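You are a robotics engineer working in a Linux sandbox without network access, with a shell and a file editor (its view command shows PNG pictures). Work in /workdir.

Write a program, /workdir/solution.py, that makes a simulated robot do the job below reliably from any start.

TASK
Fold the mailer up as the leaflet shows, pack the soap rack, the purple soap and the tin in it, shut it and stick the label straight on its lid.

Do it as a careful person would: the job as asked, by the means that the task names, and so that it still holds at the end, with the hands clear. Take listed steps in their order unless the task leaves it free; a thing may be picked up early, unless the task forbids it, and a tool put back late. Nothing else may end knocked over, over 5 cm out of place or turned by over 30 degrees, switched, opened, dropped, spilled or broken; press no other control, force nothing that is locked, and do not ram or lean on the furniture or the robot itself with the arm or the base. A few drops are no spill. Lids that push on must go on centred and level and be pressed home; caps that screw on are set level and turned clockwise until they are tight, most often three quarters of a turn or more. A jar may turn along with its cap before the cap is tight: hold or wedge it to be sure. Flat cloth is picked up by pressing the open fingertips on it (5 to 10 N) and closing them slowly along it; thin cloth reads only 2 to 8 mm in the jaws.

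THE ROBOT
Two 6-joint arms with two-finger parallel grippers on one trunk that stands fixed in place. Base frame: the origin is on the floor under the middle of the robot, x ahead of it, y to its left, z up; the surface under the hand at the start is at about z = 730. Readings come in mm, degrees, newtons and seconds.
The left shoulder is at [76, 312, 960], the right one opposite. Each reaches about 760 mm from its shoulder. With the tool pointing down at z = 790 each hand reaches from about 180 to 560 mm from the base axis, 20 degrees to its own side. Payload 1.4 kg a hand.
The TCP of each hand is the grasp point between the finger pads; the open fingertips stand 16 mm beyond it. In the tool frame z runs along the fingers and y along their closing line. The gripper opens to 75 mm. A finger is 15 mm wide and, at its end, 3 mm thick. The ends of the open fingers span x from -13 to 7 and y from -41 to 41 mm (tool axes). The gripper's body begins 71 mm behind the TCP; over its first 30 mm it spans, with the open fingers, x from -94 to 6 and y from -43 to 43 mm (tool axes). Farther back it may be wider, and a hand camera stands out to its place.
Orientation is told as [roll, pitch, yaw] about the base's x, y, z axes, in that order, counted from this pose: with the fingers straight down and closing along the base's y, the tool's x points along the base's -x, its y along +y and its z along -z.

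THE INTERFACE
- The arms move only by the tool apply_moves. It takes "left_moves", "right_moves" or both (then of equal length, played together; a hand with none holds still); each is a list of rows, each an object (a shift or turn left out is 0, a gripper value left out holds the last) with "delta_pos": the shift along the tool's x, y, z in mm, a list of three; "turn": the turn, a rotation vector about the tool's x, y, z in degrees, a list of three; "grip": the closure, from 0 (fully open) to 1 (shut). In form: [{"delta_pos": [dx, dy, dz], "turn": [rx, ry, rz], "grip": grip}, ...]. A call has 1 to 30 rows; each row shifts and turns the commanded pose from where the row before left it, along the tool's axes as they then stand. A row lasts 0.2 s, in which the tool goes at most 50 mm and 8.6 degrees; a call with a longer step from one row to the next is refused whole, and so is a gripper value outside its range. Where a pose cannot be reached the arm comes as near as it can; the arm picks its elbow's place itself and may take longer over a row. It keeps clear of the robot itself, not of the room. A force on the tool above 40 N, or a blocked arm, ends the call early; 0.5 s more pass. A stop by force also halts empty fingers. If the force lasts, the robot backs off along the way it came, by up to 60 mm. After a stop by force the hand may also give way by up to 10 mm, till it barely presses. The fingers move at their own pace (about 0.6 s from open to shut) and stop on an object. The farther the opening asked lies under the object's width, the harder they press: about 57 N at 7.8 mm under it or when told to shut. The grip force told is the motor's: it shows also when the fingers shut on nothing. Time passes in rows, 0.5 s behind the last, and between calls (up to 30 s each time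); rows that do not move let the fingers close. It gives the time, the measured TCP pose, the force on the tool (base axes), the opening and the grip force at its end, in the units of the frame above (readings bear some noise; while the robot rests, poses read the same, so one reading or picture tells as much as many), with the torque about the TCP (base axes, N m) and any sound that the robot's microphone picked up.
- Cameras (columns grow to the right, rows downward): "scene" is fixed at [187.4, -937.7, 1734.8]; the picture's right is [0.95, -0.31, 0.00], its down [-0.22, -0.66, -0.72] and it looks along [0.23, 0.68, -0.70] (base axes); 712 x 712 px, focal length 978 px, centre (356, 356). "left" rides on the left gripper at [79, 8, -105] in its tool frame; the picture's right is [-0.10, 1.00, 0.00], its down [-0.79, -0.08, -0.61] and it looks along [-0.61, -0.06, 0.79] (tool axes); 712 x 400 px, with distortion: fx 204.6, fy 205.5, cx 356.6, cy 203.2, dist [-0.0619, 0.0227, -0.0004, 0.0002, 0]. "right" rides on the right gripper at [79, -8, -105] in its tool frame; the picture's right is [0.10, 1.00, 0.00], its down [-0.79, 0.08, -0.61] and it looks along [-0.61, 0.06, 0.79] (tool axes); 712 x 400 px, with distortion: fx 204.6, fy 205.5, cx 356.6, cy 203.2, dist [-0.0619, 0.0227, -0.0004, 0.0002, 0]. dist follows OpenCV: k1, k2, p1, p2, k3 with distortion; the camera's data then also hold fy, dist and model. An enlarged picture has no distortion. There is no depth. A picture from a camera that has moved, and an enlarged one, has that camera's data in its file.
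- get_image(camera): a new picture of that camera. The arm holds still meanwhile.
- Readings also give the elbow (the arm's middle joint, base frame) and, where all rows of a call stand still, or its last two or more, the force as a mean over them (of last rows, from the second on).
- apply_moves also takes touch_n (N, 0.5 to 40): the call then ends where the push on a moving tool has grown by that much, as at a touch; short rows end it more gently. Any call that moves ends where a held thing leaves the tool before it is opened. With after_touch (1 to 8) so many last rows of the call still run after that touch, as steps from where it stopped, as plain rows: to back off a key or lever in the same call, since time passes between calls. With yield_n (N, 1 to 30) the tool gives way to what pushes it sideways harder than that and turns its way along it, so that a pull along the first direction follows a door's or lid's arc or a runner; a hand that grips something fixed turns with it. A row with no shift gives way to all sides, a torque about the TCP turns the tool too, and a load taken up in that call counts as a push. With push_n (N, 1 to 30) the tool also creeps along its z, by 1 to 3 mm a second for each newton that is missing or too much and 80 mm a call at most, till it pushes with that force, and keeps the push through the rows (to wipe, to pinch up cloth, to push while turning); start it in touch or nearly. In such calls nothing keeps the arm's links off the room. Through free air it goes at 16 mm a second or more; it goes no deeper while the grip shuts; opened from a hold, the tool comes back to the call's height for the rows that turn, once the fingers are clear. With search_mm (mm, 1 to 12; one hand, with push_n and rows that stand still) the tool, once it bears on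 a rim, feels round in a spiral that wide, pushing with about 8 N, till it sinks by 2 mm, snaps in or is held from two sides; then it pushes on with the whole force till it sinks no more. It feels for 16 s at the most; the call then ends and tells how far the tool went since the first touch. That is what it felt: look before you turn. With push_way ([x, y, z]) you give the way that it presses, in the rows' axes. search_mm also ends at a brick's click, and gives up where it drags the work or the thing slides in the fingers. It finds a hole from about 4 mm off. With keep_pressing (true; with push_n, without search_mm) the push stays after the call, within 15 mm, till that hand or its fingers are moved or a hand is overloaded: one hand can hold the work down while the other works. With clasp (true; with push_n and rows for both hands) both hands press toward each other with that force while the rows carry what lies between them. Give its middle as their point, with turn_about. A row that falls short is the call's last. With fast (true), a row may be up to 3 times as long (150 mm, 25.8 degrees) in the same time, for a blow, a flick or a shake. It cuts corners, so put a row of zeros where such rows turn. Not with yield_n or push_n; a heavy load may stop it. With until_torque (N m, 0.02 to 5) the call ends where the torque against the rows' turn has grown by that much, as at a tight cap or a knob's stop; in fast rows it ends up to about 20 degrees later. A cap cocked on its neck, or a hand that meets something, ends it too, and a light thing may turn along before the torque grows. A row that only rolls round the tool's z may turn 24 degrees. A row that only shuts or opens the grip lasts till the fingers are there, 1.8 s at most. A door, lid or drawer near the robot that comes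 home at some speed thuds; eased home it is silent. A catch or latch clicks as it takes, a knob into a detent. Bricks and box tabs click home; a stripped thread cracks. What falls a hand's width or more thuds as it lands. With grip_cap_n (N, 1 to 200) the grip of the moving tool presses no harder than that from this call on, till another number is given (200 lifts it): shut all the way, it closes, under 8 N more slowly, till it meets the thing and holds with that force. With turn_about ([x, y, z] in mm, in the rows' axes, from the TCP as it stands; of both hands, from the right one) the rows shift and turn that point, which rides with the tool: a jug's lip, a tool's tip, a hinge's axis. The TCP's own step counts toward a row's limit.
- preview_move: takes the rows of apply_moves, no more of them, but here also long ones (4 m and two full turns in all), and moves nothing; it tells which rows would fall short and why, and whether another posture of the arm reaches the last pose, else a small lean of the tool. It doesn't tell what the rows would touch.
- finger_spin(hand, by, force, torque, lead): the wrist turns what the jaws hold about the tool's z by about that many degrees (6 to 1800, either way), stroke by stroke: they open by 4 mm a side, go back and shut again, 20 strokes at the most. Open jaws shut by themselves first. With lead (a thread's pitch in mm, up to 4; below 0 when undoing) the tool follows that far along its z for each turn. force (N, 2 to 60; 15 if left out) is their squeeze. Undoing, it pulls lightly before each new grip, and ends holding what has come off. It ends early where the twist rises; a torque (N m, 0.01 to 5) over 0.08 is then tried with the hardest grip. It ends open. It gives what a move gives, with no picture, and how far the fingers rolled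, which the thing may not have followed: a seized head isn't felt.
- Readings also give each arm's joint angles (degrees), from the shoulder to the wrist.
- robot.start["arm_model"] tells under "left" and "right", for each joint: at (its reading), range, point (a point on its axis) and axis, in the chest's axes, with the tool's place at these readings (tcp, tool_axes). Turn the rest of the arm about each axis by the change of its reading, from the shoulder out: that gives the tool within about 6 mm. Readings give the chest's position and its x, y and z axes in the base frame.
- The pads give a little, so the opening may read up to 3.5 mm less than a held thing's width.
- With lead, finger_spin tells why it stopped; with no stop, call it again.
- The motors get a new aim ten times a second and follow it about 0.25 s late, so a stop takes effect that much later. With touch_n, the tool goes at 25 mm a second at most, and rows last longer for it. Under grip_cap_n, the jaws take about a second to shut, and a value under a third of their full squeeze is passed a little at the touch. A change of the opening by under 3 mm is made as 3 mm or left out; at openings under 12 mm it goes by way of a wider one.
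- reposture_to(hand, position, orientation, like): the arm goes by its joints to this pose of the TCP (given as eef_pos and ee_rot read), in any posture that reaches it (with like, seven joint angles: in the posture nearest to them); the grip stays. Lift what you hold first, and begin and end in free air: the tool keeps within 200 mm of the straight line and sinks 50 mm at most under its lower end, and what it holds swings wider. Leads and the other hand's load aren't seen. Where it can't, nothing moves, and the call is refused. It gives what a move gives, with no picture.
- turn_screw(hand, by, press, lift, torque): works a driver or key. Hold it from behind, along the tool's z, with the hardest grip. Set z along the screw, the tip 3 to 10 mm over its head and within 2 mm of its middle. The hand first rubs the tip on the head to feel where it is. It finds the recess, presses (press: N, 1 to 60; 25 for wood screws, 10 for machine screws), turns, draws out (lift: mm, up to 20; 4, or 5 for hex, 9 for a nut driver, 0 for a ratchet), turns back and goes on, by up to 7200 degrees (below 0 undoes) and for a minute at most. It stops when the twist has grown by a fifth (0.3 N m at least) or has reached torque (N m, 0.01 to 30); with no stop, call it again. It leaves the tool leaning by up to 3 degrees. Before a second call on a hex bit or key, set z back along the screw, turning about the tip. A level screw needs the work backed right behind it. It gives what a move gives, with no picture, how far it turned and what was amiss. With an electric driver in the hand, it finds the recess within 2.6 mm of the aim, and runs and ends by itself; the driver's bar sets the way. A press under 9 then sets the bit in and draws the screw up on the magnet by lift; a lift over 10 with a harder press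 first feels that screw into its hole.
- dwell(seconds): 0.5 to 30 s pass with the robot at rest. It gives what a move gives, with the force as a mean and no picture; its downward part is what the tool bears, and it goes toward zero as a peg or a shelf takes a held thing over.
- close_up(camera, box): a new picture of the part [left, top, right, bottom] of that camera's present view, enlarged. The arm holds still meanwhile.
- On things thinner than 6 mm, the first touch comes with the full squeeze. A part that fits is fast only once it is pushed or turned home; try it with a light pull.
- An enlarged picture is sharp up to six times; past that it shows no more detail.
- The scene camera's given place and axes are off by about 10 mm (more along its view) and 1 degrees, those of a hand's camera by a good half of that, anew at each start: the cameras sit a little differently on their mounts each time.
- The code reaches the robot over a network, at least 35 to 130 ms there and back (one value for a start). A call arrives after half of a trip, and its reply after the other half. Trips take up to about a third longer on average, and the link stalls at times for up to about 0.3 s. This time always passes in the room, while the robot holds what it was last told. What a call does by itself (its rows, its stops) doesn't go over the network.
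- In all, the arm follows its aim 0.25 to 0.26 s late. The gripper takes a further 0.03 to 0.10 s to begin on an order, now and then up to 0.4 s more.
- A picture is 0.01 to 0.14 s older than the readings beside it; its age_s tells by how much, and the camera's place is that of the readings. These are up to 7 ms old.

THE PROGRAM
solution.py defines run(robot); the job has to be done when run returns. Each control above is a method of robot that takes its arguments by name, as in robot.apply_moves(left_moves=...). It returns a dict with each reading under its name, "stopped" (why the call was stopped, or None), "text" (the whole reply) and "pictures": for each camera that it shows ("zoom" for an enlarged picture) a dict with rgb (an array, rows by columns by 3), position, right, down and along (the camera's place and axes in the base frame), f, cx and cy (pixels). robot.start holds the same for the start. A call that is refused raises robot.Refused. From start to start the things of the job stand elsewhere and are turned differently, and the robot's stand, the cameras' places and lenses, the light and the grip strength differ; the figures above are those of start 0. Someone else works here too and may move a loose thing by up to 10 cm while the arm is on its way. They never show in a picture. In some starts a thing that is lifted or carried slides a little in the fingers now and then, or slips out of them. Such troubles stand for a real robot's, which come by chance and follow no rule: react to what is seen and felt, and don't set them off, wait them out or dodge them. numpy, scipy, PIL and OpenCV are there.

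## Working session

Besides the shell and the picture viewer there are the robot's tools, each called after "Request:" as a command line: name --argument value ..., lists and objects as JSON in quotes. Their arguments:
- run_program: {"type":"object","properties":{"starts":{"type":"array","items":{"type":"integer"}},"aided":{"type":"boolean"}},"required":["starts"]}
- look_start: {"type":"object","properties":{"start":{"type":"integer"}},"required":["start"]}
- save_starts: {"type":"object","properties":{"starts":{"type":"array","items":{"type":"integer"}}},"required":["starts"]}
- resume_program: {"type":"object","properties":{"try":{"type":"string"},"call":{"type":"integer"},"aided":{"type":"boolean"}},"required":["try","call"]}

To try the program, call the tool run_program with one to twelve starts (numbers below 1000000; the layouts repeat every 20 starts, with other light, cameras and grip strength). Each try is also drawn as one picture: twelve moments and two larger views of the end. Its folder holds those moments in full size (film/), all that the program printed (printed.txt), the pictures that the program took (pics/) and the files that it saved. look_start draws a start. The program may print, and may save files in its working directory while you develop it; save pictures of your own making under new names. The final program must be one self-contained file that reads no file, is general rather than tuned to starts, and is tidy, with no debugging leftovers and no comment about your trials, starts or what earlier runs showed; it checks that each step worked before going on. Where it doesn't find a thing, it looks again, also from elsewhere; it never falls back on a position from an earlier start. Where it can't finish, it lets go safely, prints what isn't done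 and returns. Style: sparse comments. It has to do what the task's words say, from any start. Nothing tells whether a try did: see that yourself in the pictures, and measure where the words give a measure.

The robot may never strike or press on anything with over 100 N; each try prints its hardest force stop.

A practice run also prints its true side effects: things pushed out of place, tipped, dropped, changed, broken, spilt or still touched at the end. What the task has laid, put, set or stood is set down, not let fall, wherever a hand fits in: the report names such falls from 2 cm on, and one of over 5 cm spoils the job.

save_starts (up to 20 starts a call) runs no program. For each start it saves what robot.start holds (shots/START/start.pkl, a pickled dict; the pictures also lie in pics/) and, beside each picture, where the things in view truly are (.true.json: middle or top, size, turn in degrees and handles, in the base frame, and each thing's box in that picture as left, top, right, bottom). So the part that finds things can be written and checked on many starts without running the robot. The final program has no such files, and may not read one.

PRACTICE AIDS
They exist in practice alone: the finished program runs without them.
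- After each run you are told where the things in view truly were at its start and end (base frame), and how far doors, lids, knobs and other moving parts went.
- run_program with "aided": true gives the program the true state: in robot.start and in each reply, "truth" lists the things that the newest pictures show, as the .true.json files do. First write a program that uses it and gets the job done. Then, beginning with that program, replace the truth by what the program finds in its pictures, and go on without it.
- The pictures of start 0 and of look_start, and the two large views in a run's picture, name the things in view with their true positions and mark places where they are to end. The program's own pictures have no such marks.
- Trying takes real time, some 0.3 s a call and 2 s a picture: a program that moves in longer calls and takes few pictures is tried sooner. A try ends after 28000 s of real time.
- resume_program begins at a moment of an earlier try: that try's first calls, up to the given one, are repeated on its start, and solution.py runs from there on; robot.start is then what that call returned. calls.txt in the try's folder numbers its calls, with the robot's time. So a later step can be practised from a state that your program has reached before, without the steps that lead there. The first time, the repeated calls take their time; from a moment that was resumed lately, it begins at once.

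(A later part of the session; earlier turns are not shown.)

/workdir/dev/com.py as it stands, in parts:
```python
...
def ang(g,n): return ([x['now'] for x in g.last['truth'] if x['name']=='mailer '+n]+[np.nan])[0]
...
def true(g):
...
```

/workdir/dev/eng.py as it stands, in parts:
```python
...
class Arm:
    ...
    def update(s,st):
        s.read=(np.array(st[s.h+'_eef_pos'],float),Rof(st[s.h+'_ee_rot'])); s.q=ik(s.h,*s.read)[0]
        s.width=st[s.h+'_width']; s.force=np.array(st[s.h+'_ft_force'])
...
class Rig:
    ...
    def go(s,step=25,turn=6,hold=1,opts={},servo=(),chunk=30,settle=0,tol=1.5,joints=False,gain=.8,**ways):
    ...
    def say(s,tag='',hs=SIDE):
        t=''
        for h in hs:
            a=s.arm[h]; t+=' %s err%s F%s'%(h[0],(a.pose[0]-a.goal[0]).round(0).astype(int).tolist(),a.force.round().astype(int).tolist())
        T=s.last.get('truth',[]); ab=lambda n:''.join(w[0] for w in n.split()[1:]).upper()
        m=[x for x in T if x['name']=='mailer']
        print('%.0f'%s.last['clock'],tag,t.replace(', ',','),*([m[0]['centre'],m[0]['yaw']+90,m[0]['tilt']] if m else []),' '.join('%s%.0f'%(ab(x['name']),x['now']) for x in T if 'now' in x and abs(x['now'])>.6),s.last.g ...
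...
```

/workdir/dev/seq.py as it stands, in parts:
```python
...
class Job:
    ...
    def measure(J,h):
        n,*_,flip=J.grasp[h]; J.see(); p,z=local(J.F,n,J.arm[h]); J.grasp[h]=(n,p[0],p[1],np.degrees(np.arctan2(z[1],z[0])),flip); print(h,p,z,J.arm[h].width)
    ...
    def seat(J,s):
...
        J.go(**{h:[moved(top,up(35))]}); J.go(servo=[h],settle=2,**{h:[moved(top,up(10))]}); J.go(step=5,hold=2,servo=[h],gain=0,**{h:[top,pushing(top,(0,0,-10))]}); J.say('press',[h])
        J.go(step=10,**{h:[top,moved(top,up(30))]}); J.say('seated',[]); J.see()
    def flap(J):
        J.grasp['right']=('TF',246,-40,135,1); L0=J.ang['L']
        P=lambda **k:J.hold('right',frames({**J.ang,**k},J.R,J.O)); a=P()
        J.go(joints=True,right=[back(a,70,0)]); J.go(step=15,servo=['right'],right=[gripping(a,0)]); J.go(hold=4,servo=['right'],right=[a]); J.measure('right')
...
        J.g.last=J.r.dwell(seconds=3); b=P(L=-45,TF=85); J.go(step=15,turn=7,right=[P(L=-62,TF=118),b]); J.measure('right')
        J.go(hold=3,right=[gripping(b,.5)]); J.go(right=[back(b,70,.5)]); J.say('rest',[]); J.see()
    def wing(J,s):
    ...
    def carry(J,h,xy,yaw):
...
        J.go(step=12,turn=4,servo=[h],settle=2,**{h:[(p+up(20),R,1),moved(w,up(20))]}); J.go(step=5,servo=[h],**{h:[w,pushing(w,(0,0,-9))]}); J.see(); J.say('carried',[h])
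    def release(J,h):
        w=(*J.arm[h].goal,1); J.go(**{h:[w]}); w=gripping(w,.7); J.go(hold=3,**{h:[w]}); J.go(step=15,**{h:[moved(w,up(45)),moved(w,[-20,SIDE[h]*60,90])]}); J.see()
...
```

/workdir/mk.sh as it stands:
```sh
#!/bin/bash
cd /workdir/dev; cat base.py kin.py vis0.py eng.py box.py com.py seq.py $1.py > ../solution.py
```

```bash
cd /workdir && cat dev/seq.py dev/e36.py
```

```text
TABLE=730.
HAND={1:'left',-1:'right'}
def touch(P,n,R):
    """Fingertip point at which the closed fingers just touch P from the side that n points to."""
    return P-n*(FINGER[FINGER[:,2]>-8]@R.T@n).min()
def back(w,d,grip=None): return (w[0]-w[1][:,2]*d,w[1],w[2] if grip is None else grip)
def moved(w,d): return (w[0]+d,*w[1:])
def pushing(w,F): return (*w[:3],F)
def gripping(w,grip): return (w[0],w[1],grip,*w[3:])
def blend(keys,t):
    keys=np.array(keys,float); return np.array([np.interp(t,np.arange(len(keys)),k) for k in keys.T])
AIR=[(8,0,0,4,432,-62,880,34,26,13),(35,30,15,6,402,-85,840,24,20,3),(90,35,5,4,365,-94,830,17,-7,0),(151,34,0,3,335,-94,830,10,-33,0),
     (90,60,0,6,365,-85,840,17,0,0),(72,105,-15,5,355,-94,850,11,17,-2),(62,157,-43,7,355,-95,850,7,37,-2),(88,86,-38,-9,369,-95,840,21,-2,0)]
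def conf(t):
    k=blend(AIR,t); return frames(dict(zip(('FW','BW','L','LLW'),k)),rv([0,0,k[7]])@rv([0,k[8],0])@rv([k[9],0,0]),k[4:7])
class Job:
    def __init__(J,robot):
        J.r=robot; J.g,J.L,J.Rr,_=setup(robot); J.arm=J.g.arm; J.go=J.g.go; J.say=J.g.say; J.edge=273; J.holder='right'
        J.grasp={'left':('LLW',160,107,-96,-1),'right':('FW',-100,-45,32,1)}; J.see()
    def see(J,*a):
        J.ang,R,p=true(J.g); J.R,J.O=pose(J.g); J.F=frames(J.ang,R,p)
    def measure(J,h):
        n,*_,flip=J.grasp[h]; J.see(); p,z=local(J.F,n,J.arm[h]); J.grasp[h]=(n,p[0],p[1],np.degrees(np.arctan2(z[1],z[0])),flip); print(h,p,z,J.arm[h].width)
    def snap(J,tag,*cams):
        d={'read':{k:v for k,v in J.g.last.items() if k!='pictures'},'pics':{c:J.r.get_image(camera=c)['pictures'][c] for c in cams},'true':true(J.g)}
        pickle.dump(d,open('%s.pkl'%tag,'wb'))
    def hold(J,h,F): return (*pinch(F,*J.grasp[h]),1)
    def B(J,x,y,z): return J.O+J.R@[x,y,z]
    def drag(J):
        def both(R,O,X,Y,z,F=(0,0,0)): return {HAND[s]:[tip(O+R@[X,s*Y,z],R@tool(0,30,0),F)] for s in HAND}
        J.go(**both(J.R,J.O,68,135,70)); J.go(servo=SIDE,settle=2,**both(J.R,J.O,68,135,16))
        J.go(step=5,servo=SIDE,**both(J.R,J.O,68,135,3,(0,0,-3)))
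        yaw=logr(J.R)[2]; end=np.array([J.edge+40,-80,TABLE]); way={h:[] for h in SIDE}
        for u in np.linspace(0,1,7):
            for h,w in both(rv([0,0,yaw*(1-u)]),J.O+(end-J.O)*u,55,127,3,(-2,0,-3)).items(): way[h]+=w
        J.go(step=10,turn=3,servo=SIDE,**way); J.say('drag')
        J.go(step=15,**both(np.eye(3),end,66,135,45)); J.see()
    def seesaw(J):
        T=tool(90,10,180); W=J.B(-98,-25,2.8); piv=np.array([J.edge,0,TABLE]); M=rv([0,-18,0])
        F=frames({},M@J.R,piv+M@(J.O-piv)); G=at(F,'LLW',160,104)+up(2); TL=pinch(frames({'LLW':26},M@J.R),'LLW',0,0,-98,-1)[1]
        out=-TL[:,2]*[1,1,0]*85
        J.go(right=[tip(W+up(50),T),tip(W+up(10),T)],left=[(G+out+up(50),TL,0),(G+out,TL,0)])
        J.go(step=4,servo=['right'],settle=2,right=[tip(piv+rv([0,-a,0])@(W-piv),T) for a in (0,9,18)]); J.say('tipped'); J.snap('tipped','left','scene')
        J.go(step=10,servo=['left'],settle=2,left=[(G,TL,0)]); J.go(hold=4,servo=['left'],left=[(G,TL,1)])
        J.go(right=[tip(W+up(60),T),tip(W+[40,-130,150],T)]); J.measure('left'); J.snap('wing','left')
    def hand_over(J):
        F=conf(0); w=J.hold('right',F); L=J.L; sag=F['FW'][0][:,2]*-21
        J.go(joints=True,right=[moved(back(w,70,0),[0,-60,0])])
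        J.go(step=12,turn=4,left=[(L.goal[0]+[30,0,40],rv([0,12,0])@L.goal[1],1),J.hold('left',F)])
        J.go(right=[moved(back(w,70,0),sag)]); J.see(); J.snap('air','right','left','scene')
        print('sag',((at(J.F,'FW',-100,-45)-w[0])@F['FW'][0]).round())
        J.go(step=10,right=[moved(gripping(w,0),sag)]); J.go(hold=4,right=[moved(w,sag)]); J.go(step=8,right=[w]); J.measure('right'); J.snap('front','right')
    def walls(J):
        for a,b in ((0,1),(1,3),(3,6),(6,7)):
            Fs=[conf(t) for t in np.linspace(a,b,(b-a)*6+1)[1:]]
            J.go(step=15,turn=7,hold=0,chunk=3,settle=3,servo=SIDE,**{h:[J.hold(h,F) for F in Fs] for h in SIDE}); J.say(b)
            if b in (3,6): J.g.last=J.r.dwell(seconds=5); J.see(); print('   ',{k:J.ang[k] for k in ('FW','BW','L','LLW')}); J.snap('bend%d'%b,'right','left')
        J.measure('right'); w=J.hold('left',conf(7)); J.go(hold=3,servo=['left'],left=[gripping(w,0)]); J.go(left=[back(w,70,0),moved(back(w,130,1),up(30))])
        J.set_down('right',(400,-70))
    def set_down(J,h,xy):
        w=J.hold(h,frames({'FW':88,'LOW':90,'ROW':90},np.eye(3),np.array([*xy,TABLE])))
        J.go(step=12,turn=4,servo=[h],settle=2,**{h:[moved(w,up(20))]}); J.go(step=5,servo=[h],**{h:[w,pushing(w,(0,0,-9))]}); J.see(); J.say('down')
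    def track(J):
        h=J.holder; p,R=J.arm[h].pose; q,T=pinch(frames({'FW':89.5}),*J.grasp[h]); M=R@T.T
        J.R=rv([0,0,np.degrees(np.arctan2(M[1,0]-M[0,1],M[0,0]+M[1,1]))]); J.O=np.array([*(p-J.R@q)[:2],TABLE])
    def W(J,w): return (J.O+J.R@w[0],J.R@w[1],w[2],*[J.R@F for F in w[3:]])
    def sweep(J,h,P,e0,e1,f):
        """Push a flap round its crease, always along its normal and just hard enough to keep it moving."""
        es=np.arange(e0,e1+.1,2); ways,normals=zip(*map(P,es)); tips=np.array([w[0]+w[1][:,2]*16 for w in ways]); A=J.arm[h]; i=0; log=''
        for _ in range(30):
            j=min(i+9,len(es)-1); J.go(hold=0,step=20,turn=8,servo=[h],gain=0,**{h:[J.W(pushing(ways[j],normals[(i+j)//2]*f))]}); J.track()
            p=(A.pose[0]+A.pose[1][:,2]*16-J.O)@J.R; k=int(np.argmin(np.linalg.norm(tips-p,axis=1)))
            J.ang=true(J.g)[0]; log+=' %d/%d/%.1f'%(es[k],J.ang[J.n],f)
            if es[k]>e1-5: break
            f=np.clip(f+np.clip(j-k-2,-8,8)*.15,0,9); i=k
        print(J.n,log); J.g.last=J.r.dwell(seconds=2); J.say(J.n,[h]); print('   track',(J.O-pose(J.g)[1]).round(),logr(J.R@pose(J.g)[0].T).round(1))
    def ear(J,s,end):
        h=HAND[s]; wall='FB'[end>0]+'W'; J.n=n=h[0].upper()+wall[0]+'E'; loose=end>0 and s>0; J.track()
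        def P(e):
            F=frames({wall:np.interp(e,(90,150),(82,72)) if loose else 89,n:e}); N=F[n][0][:,2]; T=tool(72*s,32,s*(np.interp(e,(0,150),(-5,22 if end>0 else 10))*end-90))
            return tip(touch(at(F,n,end*(45.5+(18 if end>0 else 34)),s*108,-1.4),-N,T),T),N
        W=lambda e:J.W(P(e)[0])
        J.go(joints=end<0,**{h:[moved(W(-30),J.R@[0,s*60,70])]}); J.go(servo=[h],settle=2,**{h:[W(-30)]})
        J.sweep(h,P,-10,152,1)
        J.go(step=10,**{h:[W(125),W(100),W(75),moved(W(75),J.R@[0,s*50,55])]}); J.say('rest',[]); J.see()
    def lock_back(J):
        ex=J.R[:,0]; w=(*J.Rr.goal,1); T=J.R@tool(60,55,-100); b0=J.ang['BW']-6
        P=lambda b,y,d:tip(np.maximum(at(frames({'BW':b,'L':-27},J.R,J.O),'L',138,y,-d),[0,-999,TABLE+40]),T)
        J.go(joints=True,left=[moved(P(b0,165,30),up(40))]); J.go(left=[P(b0,165,30)]); J.go(step=12,left=[P(b0,62,22)]); J.say('under')
        J.go(step=8,servo=['left'],left=[P(b,62,10) for b in np.linspace(b0,90,4)]); J.say('pushed')
        for f in (2,4,6):
            J.go(hold=3,left=[pushing(P(90,62,10),-ex*f)],right=[pushing(w,ex*f+up(-9))]); J.see(); J.say('lock%d'%f)
            if J.ang['BW']>87: break
        J.go(step=12,left=[P(90,62,10),P(90,62,30),P(90,120,35)],right=[pushing(w,up(-9))]); J.say('rest',[]); J.see()
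    def seat(J,s):
        h=HAND[s]; T=J.R@tool(s*70,36,-90*s); top=tip(J.B(0,s*60,68.5),T)
        J.go(**{h:[moved(top,up(35))]}); J.go(servo=[h],settle=2,**{h:[moved(top,up(10))]}); J.go(step=5,hold=2,servo=[h],gain=0,**{h:[top,pushing(top,(0,0,-10))]}); J.say('press',[h])
        J.go(step=10,**{h:[top,moved(top,up(30))]}); J.say('seated',[]); J.see()
    def flap(J):
        J.grasp['right']=('TF',246,-40,135,1); L0=J.ang['L']
        P=lambda **k:J.hold('right',frames({**J.ang,**k},J.R,J.O)); a=P()
        J.go(joints=True,right=[back(a,70,0)]); J.go(step=15,servo=['right'],right=[gripping(a,0)]); J.go(hold=4,servo=['right'],right=[a]); J.measure('right')
        J.go(step=15,turn=7,hold=0,chunk=4,settle=2,servo=['right'],right=[P(L=np.interp(u,(0,.2,1),(L0,L0,-70)),TF=146*u) for u in np.linspace(0,1,13)[1:]]); J.say('flap',['right'])
        J.g.last=J.r.dwell(seconds=3); b=P(L=-45,TF=85); J.go(step=15,turn=7,right=[P(L=-62,TF=118),b]); J.measure('right')
        J.go(hold=3,right=[gripping(b,.5)]); J.go(right=[back(b,70,.5)]); J.say('rest',[]); J.see()
    def wing(J,s):
        h=HAND[s]; J.n=n=h[0].upper()+'LW'; lid=J.ang['L']; J.track()
        def P(e):
            F=frames({'BW':90,'L':lid,n:e}); T=tool(s*np.interp(e,(0,90),(60,50)),np.interp(e,(0,90),(55,50)),s*np.interp(e,(0,90),(-100,-60)))
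            return tip(against(F,n,160,s*114,T),T),F[n][0][:,2]
        W=lambda e:J.W(P(e)[0])
        s<0 and J.go(joints=True,**{h:[moved(W(-25),J.R@[0,s*70,30])]}); J.go(servo=[h],settle=2,**{h:[W(-25)]})
        J.sweep(h,P,-10,160,1)
        J.go(step=10,**{h:[W(125),W(100),W(75),moved(W(75),J.R@[0,s*60,40])]}); J.say('rest',[]); J.see()
    def take_front(J):
        J.grasp['left']=('FW',-102,42,-45,1); w=J.hold('left',J.F); A=J.Rr
        J.go(joints=True,left=[moved(gripping(w,.7),J.R@[0,40,70])]); J.go(step=12,servo=['left'],settle=2,left=[moved(gripping(w,.7),J.R@[0,10,35]),gripping(w,.7)]); J.go(hold=4,servo=['left'],left=[w]); J.measure('left'); J.holder='left'
        w=(*A.goal,.65); J.go(hold=3,right=[w]); J.go(right=[back(w,60),moved(back(w,60,1),[0,-60,50])]); J.see()
    def need(J,**k):
        if J.g.bad: raise SystemExit('BAD reach')
        J.see(); bad={n:J.ang[n] for n,v in k.items() if J.ang.get(n,v)<v}
        if bad: raise SystemExit('BAD %s'%bad)
    def side(J,s):
        h,o=HAND[s],HAND[-s]; A=J.arm[o]; W=lambda *a,**k:wall_pose(J.R,J.O,s,*a,**k)
        flat=(*A.goal,1); piv=J.B(0,-s*(228 if s>0 else 85),0); M=rv(J.R@[s*(12 if s>0 else 16),0,0])
        J.go(**{h:[W(200,150,0,40,0),W(260,130,0,55,0)]}); J.go(step=10,**{o:[(piv+M@(flat[0]-piv),M@flat[1],1)],h:[W(260,60,0,55,0)]})
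        J.go(step=10,**{h:[W(200,48,0,58,0)]}); J.go(step=8,**{o:[flat,pushing(flat,(0,0,-10))],h:[W(190,58,0,58,0)]}); J.see(); J.say('under',[])
        opts=dict(step=8,turn=4,hold=0,chunk=3,settle=1,servo=[h])
        J.go(**opts,**{h:[W(*k) for k in ((165,80,0,58,0),(125,105,0,58,5),(85,112,10,55,10),(60,105,40,48,15),(45,78,49,35,22),(46,60,44,25,25))]}); J.say('over',[h])
        J.go(step=6,turn=4,servo=[h],**{h:[W(*k) for k in ((44,48,44,12,24),(42,34,45,6,22),(42,23,45,2,22))]}); J.say('deep',[h])
        J.go(step=5,hold=2,servo=[h],opts=dict(grip_cap_n=200),**{h:[W(*k) for k in ((53,22,33,0,22),(63,22,23,0,22),(72,22,13,0,22))]}); J.say('in',[h]); print(J.arm[h].width)
        shut=gripping(W(75,22,9.5,0,22),1); J.go(hold=5,servo=[h],opts=dict(grip_cap_n=6),**{h:[shut]})
        J.go(hold=2,servo=[h],**{h:[pushing(shut,(0,0,-16))]}); J.say('push',[h]); print(J.arm[h].width)
        J.go(**{h:[shut]}); J.go(hold=2,opts=dict(grip_cap_n=200),**{h:[W(70,22,20,0,22)]}); J.go(**{h:[W(70,95,20,0,22)]}); J.see()
    def grab_side(J,s):
        h,o=HAND[s],HAND[-s]; W=lambda *a,**k:wall_pose(J.R,J.O,s,*a,**k); A=J.arm[o]
        J.go(**{h:[W(66,100,28,0,26)]}); J.go(step=12,servo=[h],settle=2,**{h:[W(66,38,28,0,26)]}); J.go(hold=4,servo=[h],**{h:[gripping(W(75,38,9.5,0,26),1)]}); print('grab',J.arm[h].width)
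        w=(*A.goal,.65); J.go(hold=3,**{o:[w]}); J.go(**{o:[back(w,60),moved(back(w,60,1),[0,-s*60,50])]}); J.see()
    def carry(J,h,xy,yaw):
        A=J.arm[h]; p,R=A.pose; M=rv([0,0,yaw])@J.R.T; w=(np.array([*xy,TABLE])+M@(p-J.O),M@R,1)
        J.go(step=12,turn=4,servo=[h],settle=2,**{h:[(p+up(20),R,1),moved(w,up(20))]}); J.go(step=5,servo=[h],**{h:[w,pushing(w,(0,0,-9))]}); J.see(); J.say('carried',[h])
    def release(J,h):
        w=(*J.arm[h].goal,1); J.go(**{h:[w]}); w=gripping(w,.7); J.go(hold=3,**{h:[w]}); J.go(step=15,**{h:[moved(w,up(45)),moved(w,[-20,SIDE[h]*60,90])]}); J.see()
    def pack(J,item,level):
        c=np.array(item['centre']); yaw=(item['yaw']+180)%180-180 if item['name']!='tin' else -80; wide=item['size'][1]; M=rv([0,0,yaw]); T=tool(0,27,0)
        a=tip([c[0],c[1],745]+M@[5,0,0],M@T,gr=1-(wide+20)/75)
        J.go(joints=True,left=[moved(a,up(90))]); J.go(servo=['left'],settle=2,left=[moved(a,up(22))]); J.go(step=8,servo=['left'],left=[a]); a=gripping(a,1)
        J.go(hold=6,servo=['left'],gain=0,opts=dict(grip_cap_n=15),left=[a]); print(item['name'],J.L.width)
        P=lambda x,y,z:J.W(tip([x+5,y,z+3],T))
        J.go(step=15,left=[moved(a,up(60))]); J.go(joints=True,left=[P(-30,150,110)]); J.go(left=[P(-30,0,100),P(0,0,90)]); J.see(); J.go(servo=['left'],settle=2,left=[P(0,0,78)])
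        J.go(step=8,chunk=4,servo=['left'],settle=2,left=[P(0,0,55),P(3,0,level+6)]); J.go(step=3,hold=2,servo=['left'],gain=0,left=[P(3,0,level-1)]); J.say('in',['left'])
        g=1-(wide+7)/75; J.go(hold=3,servo=['left'],gain=0,opts=dict(grip_cap_n=200),left=[gripping(P(3,0,level),g)]); J.go(step=12,left=[gripping(w,g) for w in (P(2,0,level+20),P(-15,0,90),P(-35,0,110))]); J.see()
        print([((np.array(x['centre'])-J.O)@J.R).round().tolist()+[x['yaw'],x['tilt']] for x in J.g.last['truth'] if x['name']==item['name']])
    def close(J):
        L0,F0=J.ang['L'],J.ang['TF']; P=lambda *a,**k:J.W(lid_pose(*a,**k))
        J.go(joints=True,left=[moved(P(L0,F0-30,0),[-20,30,15])]); J.go(servo=['left'],settle=2,left=[P(L0,F0-20,0)])
        for k in ((L0,92,0,1),(-20,100,0,2),(0,104,0,2.5),(18,106,.4,2.5),(30,110,1,2),(40,118,1,2),(48,123,1,2),(58,123,1,2)):
            J.go(step=8,hold=0,servo=['left'],gain=.5,settle=int(k[0]>25),left=[P(*k)]); J.see(); print(k[:2],J.ang['L'],J.ang['TF'],(J.L.pose[0]-J.L.goal[0]).round(),J.L.width,J.O[:2],J.g.last['truth'][0]['tilt'])
        for k in ((59,20,52,3),(60,10,64,4),(61,0,75,5),(72,0,75,6),(82,0,75,7),(91,0,75,9),(91,0,75,15)):
            J.go(step=8,hold=1,left=[J.W(keeper(*k))]); J.see(); print(k,J.ang['L'],J.ang['TF'],(J.L.pose[0]-J.L.goal[0]).round(),J.O[:2])
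        w=J.W(keeper(91,0,75)); J.go(step=8,left=[w,moved(w,up(40))]); J.say('shut')
def lid_pose(lid,flap,v,f=0,r=42):
    """Front fingertip on the tuck flap; as v goes to 1 the rear one comes down on the lid."""
    F=frames({'BW':90,'L':lid,'TF':flap}); C=at(F,'TF',202.5+r,0,-1.4); d=at(F,'L',202.5-r,0,-1.4)-C
    w=72+v*(np.linalg.norm(d)-72); T=rv([0,-v*np.degrees(np.arctan2(d[2],d[0])),0])@tool(82,28,-90)
    return tip(C+T[:,1]*w/2*np.sign(T[0,1]),T,up(-f),gr=1-w/75)
def keeper(lid,lean,w,f=0):
    F=frames({'BW':90,'L':lid}); T=rv([0,-lean,0])@tool(82,28,-90)
    return tip(at(F,'L',114.5+46,0,-1.4)-T[:,1]*w/2*np.sign(T[0,1]),T,up(-f),gr=1-w/75)
def run(robot):
    J=Job(robot); J.L.grip=1; J.go(left=[(*J.L.goal,1,(0,0,-9))]); J.grasp['left']=('FW',-102,42,-45,1); J.holder='left'; J.measure('left'); J.ang.update(L=-27,TF=0,RLW=0)
    try:
        J.ear(-1,-1); J.ear(-1,1); J.need(RFE=70,RBE=70); J.side(-1); J.need(RIW=85); J.seat(-1); J.carry('left',(400,40),-15); J.flap(); J.wing(-1)
    except SystemExit as e: print(e)
```

```bash
cd /workdir && cat dev/t.py dev/t2.py dev/ld.py && tail -5 runs/042_start1/calls.txt && python3 -c "
import json,glob
for f in glob.glob('shots/1/**/*scene*.true.json',recursive=True):
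    for x in json.load(open(f)) if isinstance(json.load(open(f)),list) else json.load(open(f))['things']: print(x)
"
```

```text
exec(open('/workdir/dev/ld.py').read())
exec(open('/workdir/dev/seq.py').read().split('AIR=')[0])
BOX={k:90 for k in 'FW BW LFE LBE LOW LWT LIW RFE RBE ROW RWT RIW'.split()}
def hgap(a,b):
    hs=sorted([a,b],key=lambda x:x[0]); return gap(ik(*hs[0][:3])[0],ik(*hs[1][:3])[0],hs[0][3],hs[1][3])[0]
def test(s,head,flip,L0,L1,cy,yaw=0,verbose=False,TF=0,e1=148):
    h=HAND[s]; n=h[0].upper()+'LW'; O=np.array([400,cy,730.]); R=rv([0,0,yaw]); worst=(99,'')
    o=(HAND[-s],*wall_pose(R,O,-s,75,38,9.5,0,26)[:2],9.5)
    for u in np.linspace(0,1,6):
        F=frames({**BOX,'L':L0+(L1-L0)*u,n:e1*u,'TF':TF},R,O); p,T=pinch(F,n,168,s*113,-s*head,flip)
        c=chk(h,p,T,2.8); cl=clear(h,p,T,2.8,F,30); gp=hgap((h,p,T,2.8),o)
        v=min([(c[0],'reach'),(c[2],'table'),(gp-15,'gap'),(c[1]-100,'body')]+[(x,k) for k,x in cl.items()])
        if verbose: print(round(e1*u),c,cl,round(gp))
        if v[0]<worst[0]: worst=(round(v[0]),'%s@%d'%(v[1],e1*u))
    return worst
if __name__=='__main__':
  for s,cy in ((-1,40),):
    res=[(test(s,head,flip,-27,L1,cy),head,flip,L1) for head in (105,120,135,150) for flip in (1,-1) for L1 in (0,-27,-55,-80)]
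    res.sort(key=lambda x:-x[0][0]); [print('  ',x) for x in res[:8]]
    test(s,res[0][1],res[0][2],-27,res[0][3],cy,verbose=True)
exec(open('/workdir/dev/t.py').read().split('def test')[0])
exec('def lid_pose'+open('/workdir/dev/seq.py').read().split('def lid_pose')[1])
for cx,yaw in ((375,-15),):
  O=np.array([cx,40,730.]); R=rv([0,0,yaw]); Wd=lambda w:(O+R@w[0],R@w[1],75*(1-w[2]))
  A={**BOX,'LLW':90,'RLW':90}
  for lid,flap,v in ((-42,52,0),(-42,62,0),(-42,92,0),(-20,100,0),(0,104,0),(18,106,.4),(30,110,1),(48,123,1),(58,123,1)):
    rep((lid,flap),frames({**A,'L':lid,'TF':flap},R,O),('left',*Wd(lid_pose(lid,flap,v))),lim=10)
  for k in ((59,20,52),(60,10,64),(61,0,75),(91,0,75)): rep(k,frames({**A,'L':k[0],'TF':110 if k[0]<80 else 90},R,O),('left',*Wd(keeper(*k))),lim=10)
  o=('left',*pinch(frames(BOX,R,O),'FW',-102,42,-45,1),2.8)
  for u in (0,.5,1):
        F=frames({**BOX,'L':-27-43*u,'TF':146*u,'LLW':90},R,O); rep('flap',F,('right',*pinch(F,'TF',246,-40,135,1),2.8),o,lim=10)
import sys
for f in ('base','kin','vis0','eng','com','col'): exec(open('/workdir/dev/%s.py'%f).read())
np.set_printoptions(suppress=True,linewidth=200,precision=1)
def chk(h,p,R,w=0):
    q,m=ik(h,p,R); S,k=spheres(h,q,w); sel=k>=2
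    body=(S[sel,0]-RAD[k[sel]]).min()
    F=finger_pts(w,8)@R.T+p; pl=np.array([(x,y,z) for x in(-96,8) for y in(-43,43) for z in(-62,-85)])@R.T+p
    A=np.r_[F,pl]; over=A[:,0]>271; tz=A[over,2].min() if over.any() else 999
    s2=(k>=2)&(k!=6)&(k!=7)&(k!=8); tz2=(S[s2,2]-RAD[k[s2]]).min()
    return round(float(m),1),round(body),round(float(tz-730),1),round(tz2-730),q.round()
exec(open('/workdir/dev/box.py').read())
def hand_pts(h,p,R,w):
    q,m=ik(h,p,R); S,k=spheres(h,q,w); sel=(k>=1)&(k!=6)&(k!=7)&(k!=8)
    pl=np.array([(x,y,z) for x in np.linspace(-96,8,11) for y in np.linspace(-43,43,9) for z in(-62,-85)])
    A=np.r_[finger_pts(w,4),pl]@R.T+p
    return np.r_[A,S[sel]],np.r_[np.zeros(len(A)),RAD[k[sel]]]
def pdist(P,poly):
    poly=np.array(poly,float); a=poly; b=np.roll(poly,-1,0); d=b-a
    t=np.clip(((P[:,None,:2]-a)*d).sum(2)/(d*d).sum(1),0,1); e=np.linalg.norm(P[:,None,:2]-a-t[...,None]*d,axis=2).min(1)
    x,y=P[:,0:1],P[:,1:2]; ins=((((a[:,1]>y)!=(b[:,1]>y))&(x<a[:,0]+(y-a[:,1])*d[:,0]/np.where(d[:,1]==0,1e-9,d[:,1]))).sum(1)%2)==1
    return ins,e
def clear(h,p,R,w,F,lim=12):
    P,r=hand_pts(h,p,R,w); out={}
    for n,(Rn,pn) in F.items():
        if w>0 and abs((p-pn)@Rn[:,2])<1.5 and abs(R[:,1]@Rn[:,2])>.99: continue
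        Q=(P-pn)@Rn; ins,e=pdist(Q,PANELS[n][3]); dz=np.abs(Q[:,2])-1.4
        d=np.where(ins,dz,np.hypot(e,np.maximum(dz,0)))-r; m=d.min()
        near=ins&(np.abs(Q[:,2])<2.5+r)
        if m<0 and near.any():
            m=-min((Q[ins,2]+r[ins]).max()+1.4,(-Q[ins,2]+r[ins]).max()+1.4,(e+r)[near].max())
        if m<lim: out[n]=round(float(m))
    return out
def draw(name,scenes,size=330,span=520,ctr=(390,-55,810)):
    rows=[]
    for F,hands in scenes:
        ims=[]
        for U in (np.array([[0,-1,0],[-1,0,0]]),np.array([[0,-1,0],[0,0,-1]]),np.array([[1,0,0],[0,0,-1]])):
            im=np.full((size,size,3),255,'u1'); pr=lambda X:(((np.array(X,float)-ctr)@U.T)*size/span+size/2).round().astype(int)
            if U[1,2]: y=int(pr([0,0,730])[1]); cv2.line(im,(0,y),(size,y),(150,150,150))
            for (h,p,R,w) in hands:
                P,r=hand_pts(h,p,R,w); c=(255,150,150) if h=='left' else (150,150,255)
                for u,rr in zip(pr(P),r): cv2.circle(im,tuple(map(int,u)),int(rr*size/span),c,1)
            for n in F: cv2.polylines(im,[pr([at(F,n,x,y) for x,y in PANELS[n][3]])],True,(0,70,120),1)
            cv2.rectangle(im,(0,0),(size-1,size-1),(0,0,0)); ims.append(im)
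        rows.append(np.hstack(ims))
    cv2.imwrite('/workdir/v/'+name+'.png',np.vstack(rows))
def rep(tag,F,*hands,lim=8):
    t=str(tag)
    for h,p,R,w in hands:
        c=chk(h,p,R,w); t+=' | %s m%.0f x%d z%.0f,%d %s'%(h[0],c[0],c[1],c[2],c[3],' '.join('%s%d'%kv for kv in clear(h,p,R,w,F,lim).items()))
    if len(hands)==2:
        hs=sorted(hands,key=lambda x:x[0]); t+=' | gap %.0f'%gap(ik(*hs[0][:3])[0],ik(*hs[1][:3])[0],hs[0][3],hs[1][3])[0]
    print(t)
def H(h,P,R,w=0): return (h,np.asarray(P,float)-R[:,2]*16,R,w)
209 320.4 s apply_moves
210 322.2 s apply_moves
211 323.9 s apply_moves
212 324.8 s apply_moves
213 326.3 s apply_moves
{'name': 'mailer', 'centre': [452.0, -55.0, 731.0], 'size': [166.0, 91.0, 3.0], 'yaw': -89.0, 'tilt': 0, 'foot_top_z': [730.0, 733.0], 'box': [340, 376, 426, 477]}
{'name': 'soap rack', 'centre': [564.0, 272.0, 750.0], 'size': [76.0, 50.0, 16.0], 'yaw': -83.0, 'tilt': 0, 'foot_top_z': [742.0, 758.0], 'box': [203, 584, 261, 654]}
{'name': 'mailer inside', 'top': [456.0, -55.0, 733.0], 'size': [122.0, 64.0], 'yaw': -89.0}
{'name': 'purple soap', 'centre': [397.0, 243.0, 750.0], 'size': [68.0, 46.0, 17.0], 'yaw': -76.0, 'tilt': 0, 'foot_top_z': [742.0, 759.0], 'box': [365, 592, 411, 657]}
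{'name': 'tin', 'centre': [480.0, 258.0, 750.0], 'size': [50.0, 50.0, 17.0], 'yaw': -90.0, 'tilt': 0, 'foot_top_z': [742.0, 759.0], 'box': [287, 598, 333, 646]}
{'name': 'label', 'centre': [453.0, -390.0, 806.0], 'size': [60.0, 75.0, 0.0], 'yaw': -90.0, 'tilt': 0, 'foot_top_z': [805.0, 806.0], 'box': [396, 224, 444, 252]}
{'name': 'mailer right front ear', 'centre': [375.0, -157.0, 731.0], 'handles': [[379.0, -170.0, 731.0]], 'moves': 'turns', 'axis': [-1.0, -0.02, 0.0], 'pivot': [373.0, -137.0, 731.0], 'now': -0.0, 'shut_open': [90.0, 0.0], 'box': [427, 367, 472, 393]}
{'name': 'mailer front wall', 'centre': [372.0, -57.0, 731.0], 'moves': 'turns', 'axis': [-0.02, 1.0, 0.0], 'pivot': [406.0, -56.0, 731.0], 'now': -0.0, 'shut_open': [90.0, 0.0], 'box': [410, 386, 473, 484]}
{'name': 'mailer right outer wall', 'centre': [454.0, -173.0, 731.0], 'moves': 'turns', 'axis': [-1.0, -0.02, 0.0], 'pivot': [453.0, -139.0, 731.0], 'now': -0.0, 'shut_open': [90.0, 0.0], 'box': [363, 344, 432, 385]}
{'name': 'mailer right wall top', 'centre': [455.0, -211.0, 731.0], 'moves': 'turns', 'axis': [-1.0, -0.02, 0.0], 'pivot': [455.0, -208.0, 731.0], 'now': -0.0, 'shut_open': [90.0, 0.0], 'box': [373, 341, 429, 351]}
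{'name': 'mailer left front ear', 'centre': [371.0, 43.0, 731.0], 'handles': [[375.0, 56.0, 731.0]], 'moves': 'turns', 'axis': [1.0, 0.02, 0.0], 'pivot': [369.0, 23.0, 731.0], 'now': -0.0, 'shut_open': [90.0, 0.0], 'box': [409, 475, 462, 508]}
{'name': 'mailer right inner wall', 'centre': [456.0, -248.0, 731.0], 'handles': [[456.0, -275.0, 731.0]], 'moves': 'turns', 'axis': [-1.0, -0.02, 0.0], 'pivot': [455.0, -214.0, 731.0], 'now': -0.0, 'shut_open': [90.0, 0.0], 'box': [374, 313, 432, 348]}
{'name': 'mailer right back ear', 'centre': [532.0, -154.0, 731.0], 'handles': [[529.0, -167.0, 731.0]], 'moves': 'turns', 'axis': [-1.0, -0.02, 0.0], 'pivot': [534.0, -134.0, 731.0], 'now': 0.0, 'shut_open': [90.0, 0.0], 'box': [318, 354, 365, 378]}
{'name': 'mailer back wall', 'centre': [532.0, -54.0, 731.0], 'moves': 'turns', 'axis': [0.02, -1.0, 0.0], 'pivot': [497.0, -54.0, 731.0], 'now': -0.0, 'shut_open': [90.0, 0.0], 'box': [290, 372, 363, 466]}
{'name': 'mailer left outer wall', 'centre': [449.0, 63.0, 731.0], 'moves': 'turns', 'axis': [1.0, 0.02, 0.0], 'pivot': [450.0, 28.0, 731.0], 'now': -0.0, 'shut_open': [90.0, 0.0], 'box': [329, 466, 410, 522]}
{'name': 'mailer left wall top', 'centre': [449.0, 100.0, 731.0], 'moves': 'turns', 'axis': [1.0, 0.02, 0.0], 'pivot': [449.0, 97.0, 731.0], 'now': 0.0, 'shut_open': [90.0, 0.0], 'box': [331, 510, 400, 525]}
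```

View /workdir/start0/pics/000_scene.png

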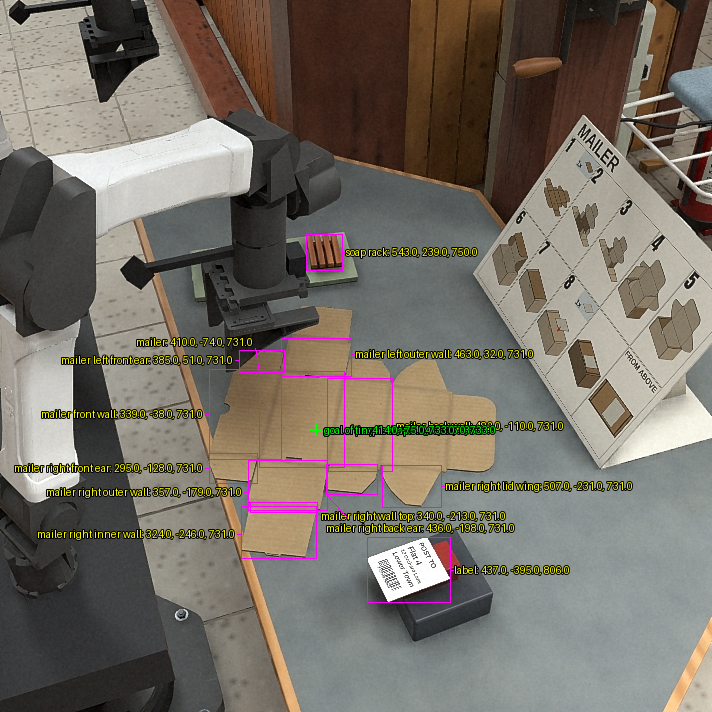

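```bash
cd /workdir && cat > dev/e37.py <<'EOF'
ITEMS=[dict(name='soap rack',centre=[564,272,750],size=[76,50,16],yaw=-83),dict(name='purple soap',centre=[397,243,750],size=[68,46,17],yaw=-76),dict(name='tin',centre=[480,258,750],size=[50,50,17],yaw=-90)]
def run(robot):
    J=Job(robot); J.L.grip=1; J.go(left=[(*J.L.goal,1,(0,0,-9))]); J.grasp['left']=('FW',-102,42,-45,1); J.holder='left'; J.measure('left'); J.ang.update(L=-27,TF=0,RLW=0)
    try:
        J.seat(-1); J.carry('left',(392,40),-15); J.flap(); J.wing(-1); J.release('left'); J.say('released')
    except SystemExit as e: print(e)
EOF
./mk.sh e37
```

```text
(no output)
```

Request:
resume_program --try "042_start1" --call 213 --aided true

```text
start 1: the program ran to its end; ended at 408 s after 52 calls; force stops 1, the hardest at 40 N; side effects: none; picture: runs/043_start1/film.png
truly, at the start (base frame, mm): mailer middle [452.0, -55.0, 731.0], turned -89.0 degrees; soap rack middle [564.0, 272.0, 750.0], turned -83.0 degrees; mailer inside top [456.0, -55.0, 733.0], turned -89.0 degrees; purple soap middle [397.0, 243.0, 750.0], turned -76.0 degrees; tin middle [480.0, 258.0, 750.0], turned -90.0 degrees; label middle [453.0, -390.0, 806.0], turned -90.0 degrees; mailer right front ear middle [375.0, -157.0, 731.0], turned to -0.0 degrees (shut 90.0, open 0.0); mailer front wall middle [372.0, -57.0, 731.0], turned to -0.0 degrees (shut 90.0, open 0.0); mailer right outer wall middle [454.0, -173.0, 731.0], turned to -0.0 degrees (shut 90.0, open 0.0); mailer right wall top middle [455.0, -211.0, 731.0], turned to -0.0 degrees (shut 90.0, open 0.0); mailer left front ear middle [371.0, 43.0, 731.0], turned to -0.0 degrees (shut 90.0, open 0.0); mailer right inner wall middle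 [456.0, -248.0, 731.0], turned to -0.0 degrees (shut 90.0, open 0.0); mailer right back ear middle [532.0, -154.0, 731.0], turned to 0.0 degrees (shut 90.0, open 0.0); mailer back wall middle [532.0, -54.0, 731.0], turned to -0.0 degrees (shut 90.0, open 0.0); mailer left outer wall middle [449.0, 63.0, 731.0], turned to -0.0 degrees (shut 90.0, open 0.0); mailer left wall top middle [449.0, 100.0, 731.0], turned to 0.0 degrees (shut 90.0, open 0.0)
truly, at the end (base frame, mm): mailer middle [393.0, 45.0, 731.0], turned -105.0 degrees; soap rack middle [564.0, 272.0, 750.0], turned -83.0 degrees; mailer inside top [397.0, 44.0, 733.0], turned -105.0 degrees; purple soap middle [397.0, 243.0, 750.0], turned -76.0 degrees; tin middle [480.0, 258.0, 750.0], turned -90.0 degrees; label middle [453.0, -390.0, 806.0], turned -90.0 degrees; mailer right lid wing middle [421.0, -60.0, 844.0], turned to 26.1 degrees (shut 90.0, open 0.0); mailer left wall top middle [414.0, 123.0, 801.0], turned to 88.4 degrees (shut 90.0, open 0.0); mailer left lid wing middle [453.0, 110.0, 849.0], turned to 76.8 degrees (shut 90.0, open 0.0); mailer left inner wall middle [413.0, 119.0, 767.0], turned to 91.0 degrees (shut 90.0, open 0.0); mailer left outer wall middle [414.0, 126.0, 766.0], turned to 89.6 degrees (shut 90.0, open 0.0); mailer right wall top middle [373.0, -32.0, 800.0], turned to 94.6 degrees (shut 90.0, open 0.0); mailer front wall middle [349.0, 57.0, 766.0], turned to 90.3 degrees (shut 90.0, open 0.0); mailer left back ear middle [438.0, 116.0, 764.0], turned to 89.4 degrees (shut 90.0, open 0.0); mailer tuck flap middle [448.0, 31.0, 895.0], turned to 85.2 degrees (shut 90.0, open 0.0); mailer right outer wall middle [372.0, -36.0, 766.0], turned to 89.6 degrees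 (shut 90.0, open 0.0)
truly, parts that move: mailer right front ear turns from 90 (shut) to 0 (open) degrees: -0 at the start, -1.1 to 156.5 on the way, 89.4 at the end; mailer front wall turns from 90 (shut) to 0 (open) degrees: -0 at the start, -0 to 91.1 on the way, 90.3 at the end; mailer right outer wall turns from 90 (shut) to 0 (open) degrees: -0 at the start, -0 to 90.3 on the way, 89.6 at the end; mailer right wall top turns from 90 (shut) to 0 (open) degrees: -0 at the start, -0 to 99.8 on the way, 94.6 at the end; mailer left front ear turns from 90 (shut) to 0 (open) degrees: -0 at the start, -0 to -0 on the way, -0 at the end; mailer right inner wall turns from 90 (shut) to 0 (open) degrees: -0 at the start, -0 to 100.2 on the way, 84.8 at the end; mailer right back ear turns from 90 (shut) to 0 (open) degrees: 0 at the start, -1.2 to 144.8 on the way, 89.4 at the end; mailer back wall turns from 90 (shut) to 0 (open) degrees: -0 at the start, -0 to 91.1 on the way, 90.8 at the end
left [-98.4  45.7  -2.3] [ 0.7  -0.71  0.  ] 2.6
338 press  r err[-3,-2,0] F[1,0,14] [393.0, 34.0, 731.0] 0.0 0 RWT95 RIW85 FW89 ROW90 RFE89 RBE89 LWT88 LOW90 BW89 
339 seated  [393.0, 34.0, 732.0] 0.0 0 RWT95 FW89 LWT88 LOW90 RIW85 ROW90 RBE89 RFE89 L-26 
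344 carried  l err[-3,0,-1] F[0,0,13] [391.0, 42.0, 732.0] -14.0 1 RWT95 FW90 RLW-5 LWT88 LOW90 RBE89 RIW85 ROW90 RFE89 L-26 
UNREACH right [495. -76. 961.] [ 14.  60.  26.  90.  37. -49.] -0.7
right [246.5 -41.   -1.6] [-0.71  0.71  0.  ] 2.0
363 flap  r err[2,-2,3] F[-5,-2,-1] [392.0, 44.0, 731.0] -14.0 0 TF146 FW89 L-65 LWT88 RLW-2 LOW90 BW86 RBE89 RWT95 LLW78 
right [249.1 -44.4   0.4] [-0.71  0.7  -0.01] 2.0
372 rest  [393.0, 44.0, 732.0] -14.0 0 FW89 LWT88 LOW90 TF85 BW89 RLW-2 LLW78 RFE89 RIW85 RWT95 
RLW  12/4/1.0 28/12/0.4 40/22/0.2 52/33/0.4 62/41/0.6 74/43/0.9 82/43/1.0 86/44/1.4 92/44/2.2 98/45/2.8 106/45/3.4 112/47/3.9 122/48/4.5 150/50/4.8 160/49/3.7
398 RLW  r err[14,-21,-11] F[-4,-4,2] [394.0, 48.0, 732.0] -12.0 0 RLW49 FW90 LWT88 LOW90 L-18 RWT95 RBE89 TF85 BW91 LLW78 
   track [-5. -4.  0.] [ 0.   0.  -2.6]
402 rest  [388.0, 45.0, 732.0] -16.0 1 FW90 LWT88 LOW90 RLW26 BW91 LLW77 RFE89 L-26 RIW85 RWT95 
408 released  l err[-1,-1,-1] F[0,-1,-3] r err[1,0,0] F[4,2,-1] [393.0, 45.0, 731.0] -15.0 0 RLW26 LWT88 LLW77 LOW90 RWT95 FW90 TF85 RBE89 ROW90 RIW85
```

```bash
cd /workdir && cat runs/043_start1/printed.txt && cat runs/043_start1/calls.txt | tail -56 | awk '{printf "%s:%s ",$1,$2}'
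```

```text
left [-98.4  45.7  -2.3] [ 0.7  -0.71  0.  ] 2.6
338 press  r err[-3,-2,0] F[1,0,14] [393.0, 34.0, 731.0] 0.0 0 RWT95 RIW85 FW89 ROW90 RFE89 RBE89 LWT88 LOW90 BW89 
339 seated  [393.0, 34.0, 732.0] 0.0 0 RWT95 FW89 LWT88 LOW90 RIW85 ROW90 RBE89 RFE89 L-26 
344 carried  l err[-3,0,-1] F[0,0,13] [391.0, 42.0, 732.0] -14.0 1 RWT95 FW90 RLW-5 LWT88 LOW90 RBE89 RIW85 ROW90 RFE89 L-26 
UNREACH right [495. -76. 961.] [ 14.  60.  26.  90.  37. -49.] -0.7
right [246.5 -41.   -1.6] [-0.71  0.71  0.  ] 2.0
363 flap  r err[2,-2,3] F[-5,-2,-1] [392.0, 44.0, 731.0] -14.0 0 TF146 FW89 L-65 LWT88 RLW-2 LOW90 BW86 RBE89 RWT95 LLW78 
right [249.1 -44.4   0.4] [-0.71  0.7  -0.01] 2.0
372 rest  [393.0, 44.0, 732.0] -14.0 0 FW89 LWT88 LOW90 TF85 BW89 RLW-2 LLW78 RFE89 RIW85 RWT95 
RLW  12/4/1.0 28/12/0.4 40/22/0.2 52/33/0.4 62/41/0.6 74/43/0.9 82/43/1.0 86/44/1.4 92/44/2.2 98/45/2.8 106/45/3.4 112/47/3.9 122/48/4.5 150/50/4.8 160/49/3.7
398 RLW  r err[14,-21,-11] F[-4,-4,2] [394.0, 48.0, 732.0] -12.0 0 RLW49 FW90 LWT88 LOW90 L-18 RWT95 RBE89 TF85 BW91 LLW78 
   track [-5. -4.  0.] [ 0.   0.  -2.6]
402 rest  [388.0, 45.0, 732.0] -16.0 1 FW90 LWT88 LOW90 RLW26 BW91 LLW77 RFE89 L-26 RIW85 RWT95 
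408 released  l err[-1,-1,-1] F[0,-1,-3] r err[1,0,0] F[4,2,-1] [393.0, 45.0, 731.0] -15.0 0 RLW26 LWT88 LLW77 LOW90 RWT95 FW90 TF85 RBE89 ROW90 RIW85 
210:322.2 211:323.9 212:324.8 213:326.3 214:327.1 215:327.8 216:329.2 217:333.0 218:333.9 219:334.8 220:335.5 221:337.5 222:339.4 223:341.6 224:342.4 225:344.5 226:349.9 227:351.8 228:353.3 229:354.7 230:356.2 231:357.5 232:358.9 233:360.2 234:361.8 235:362.5 236:363.3 237:367.0 238:369.1 239:371.1 240:372.5 241:379.1 242:380.6 243:382.2 244:382.9 245:383.7 246:385.0 247:385.9 248:386.7 249:387.5 250:388.2 251:389.0 252:389.8 253:390.5 254:391.3 255:392.0 256:392.8 257:393.6 258:394.3 259:395.0 260:395.8 261:398.4 262:402.5 263:403.9 264:405.5 265:408.0 
```

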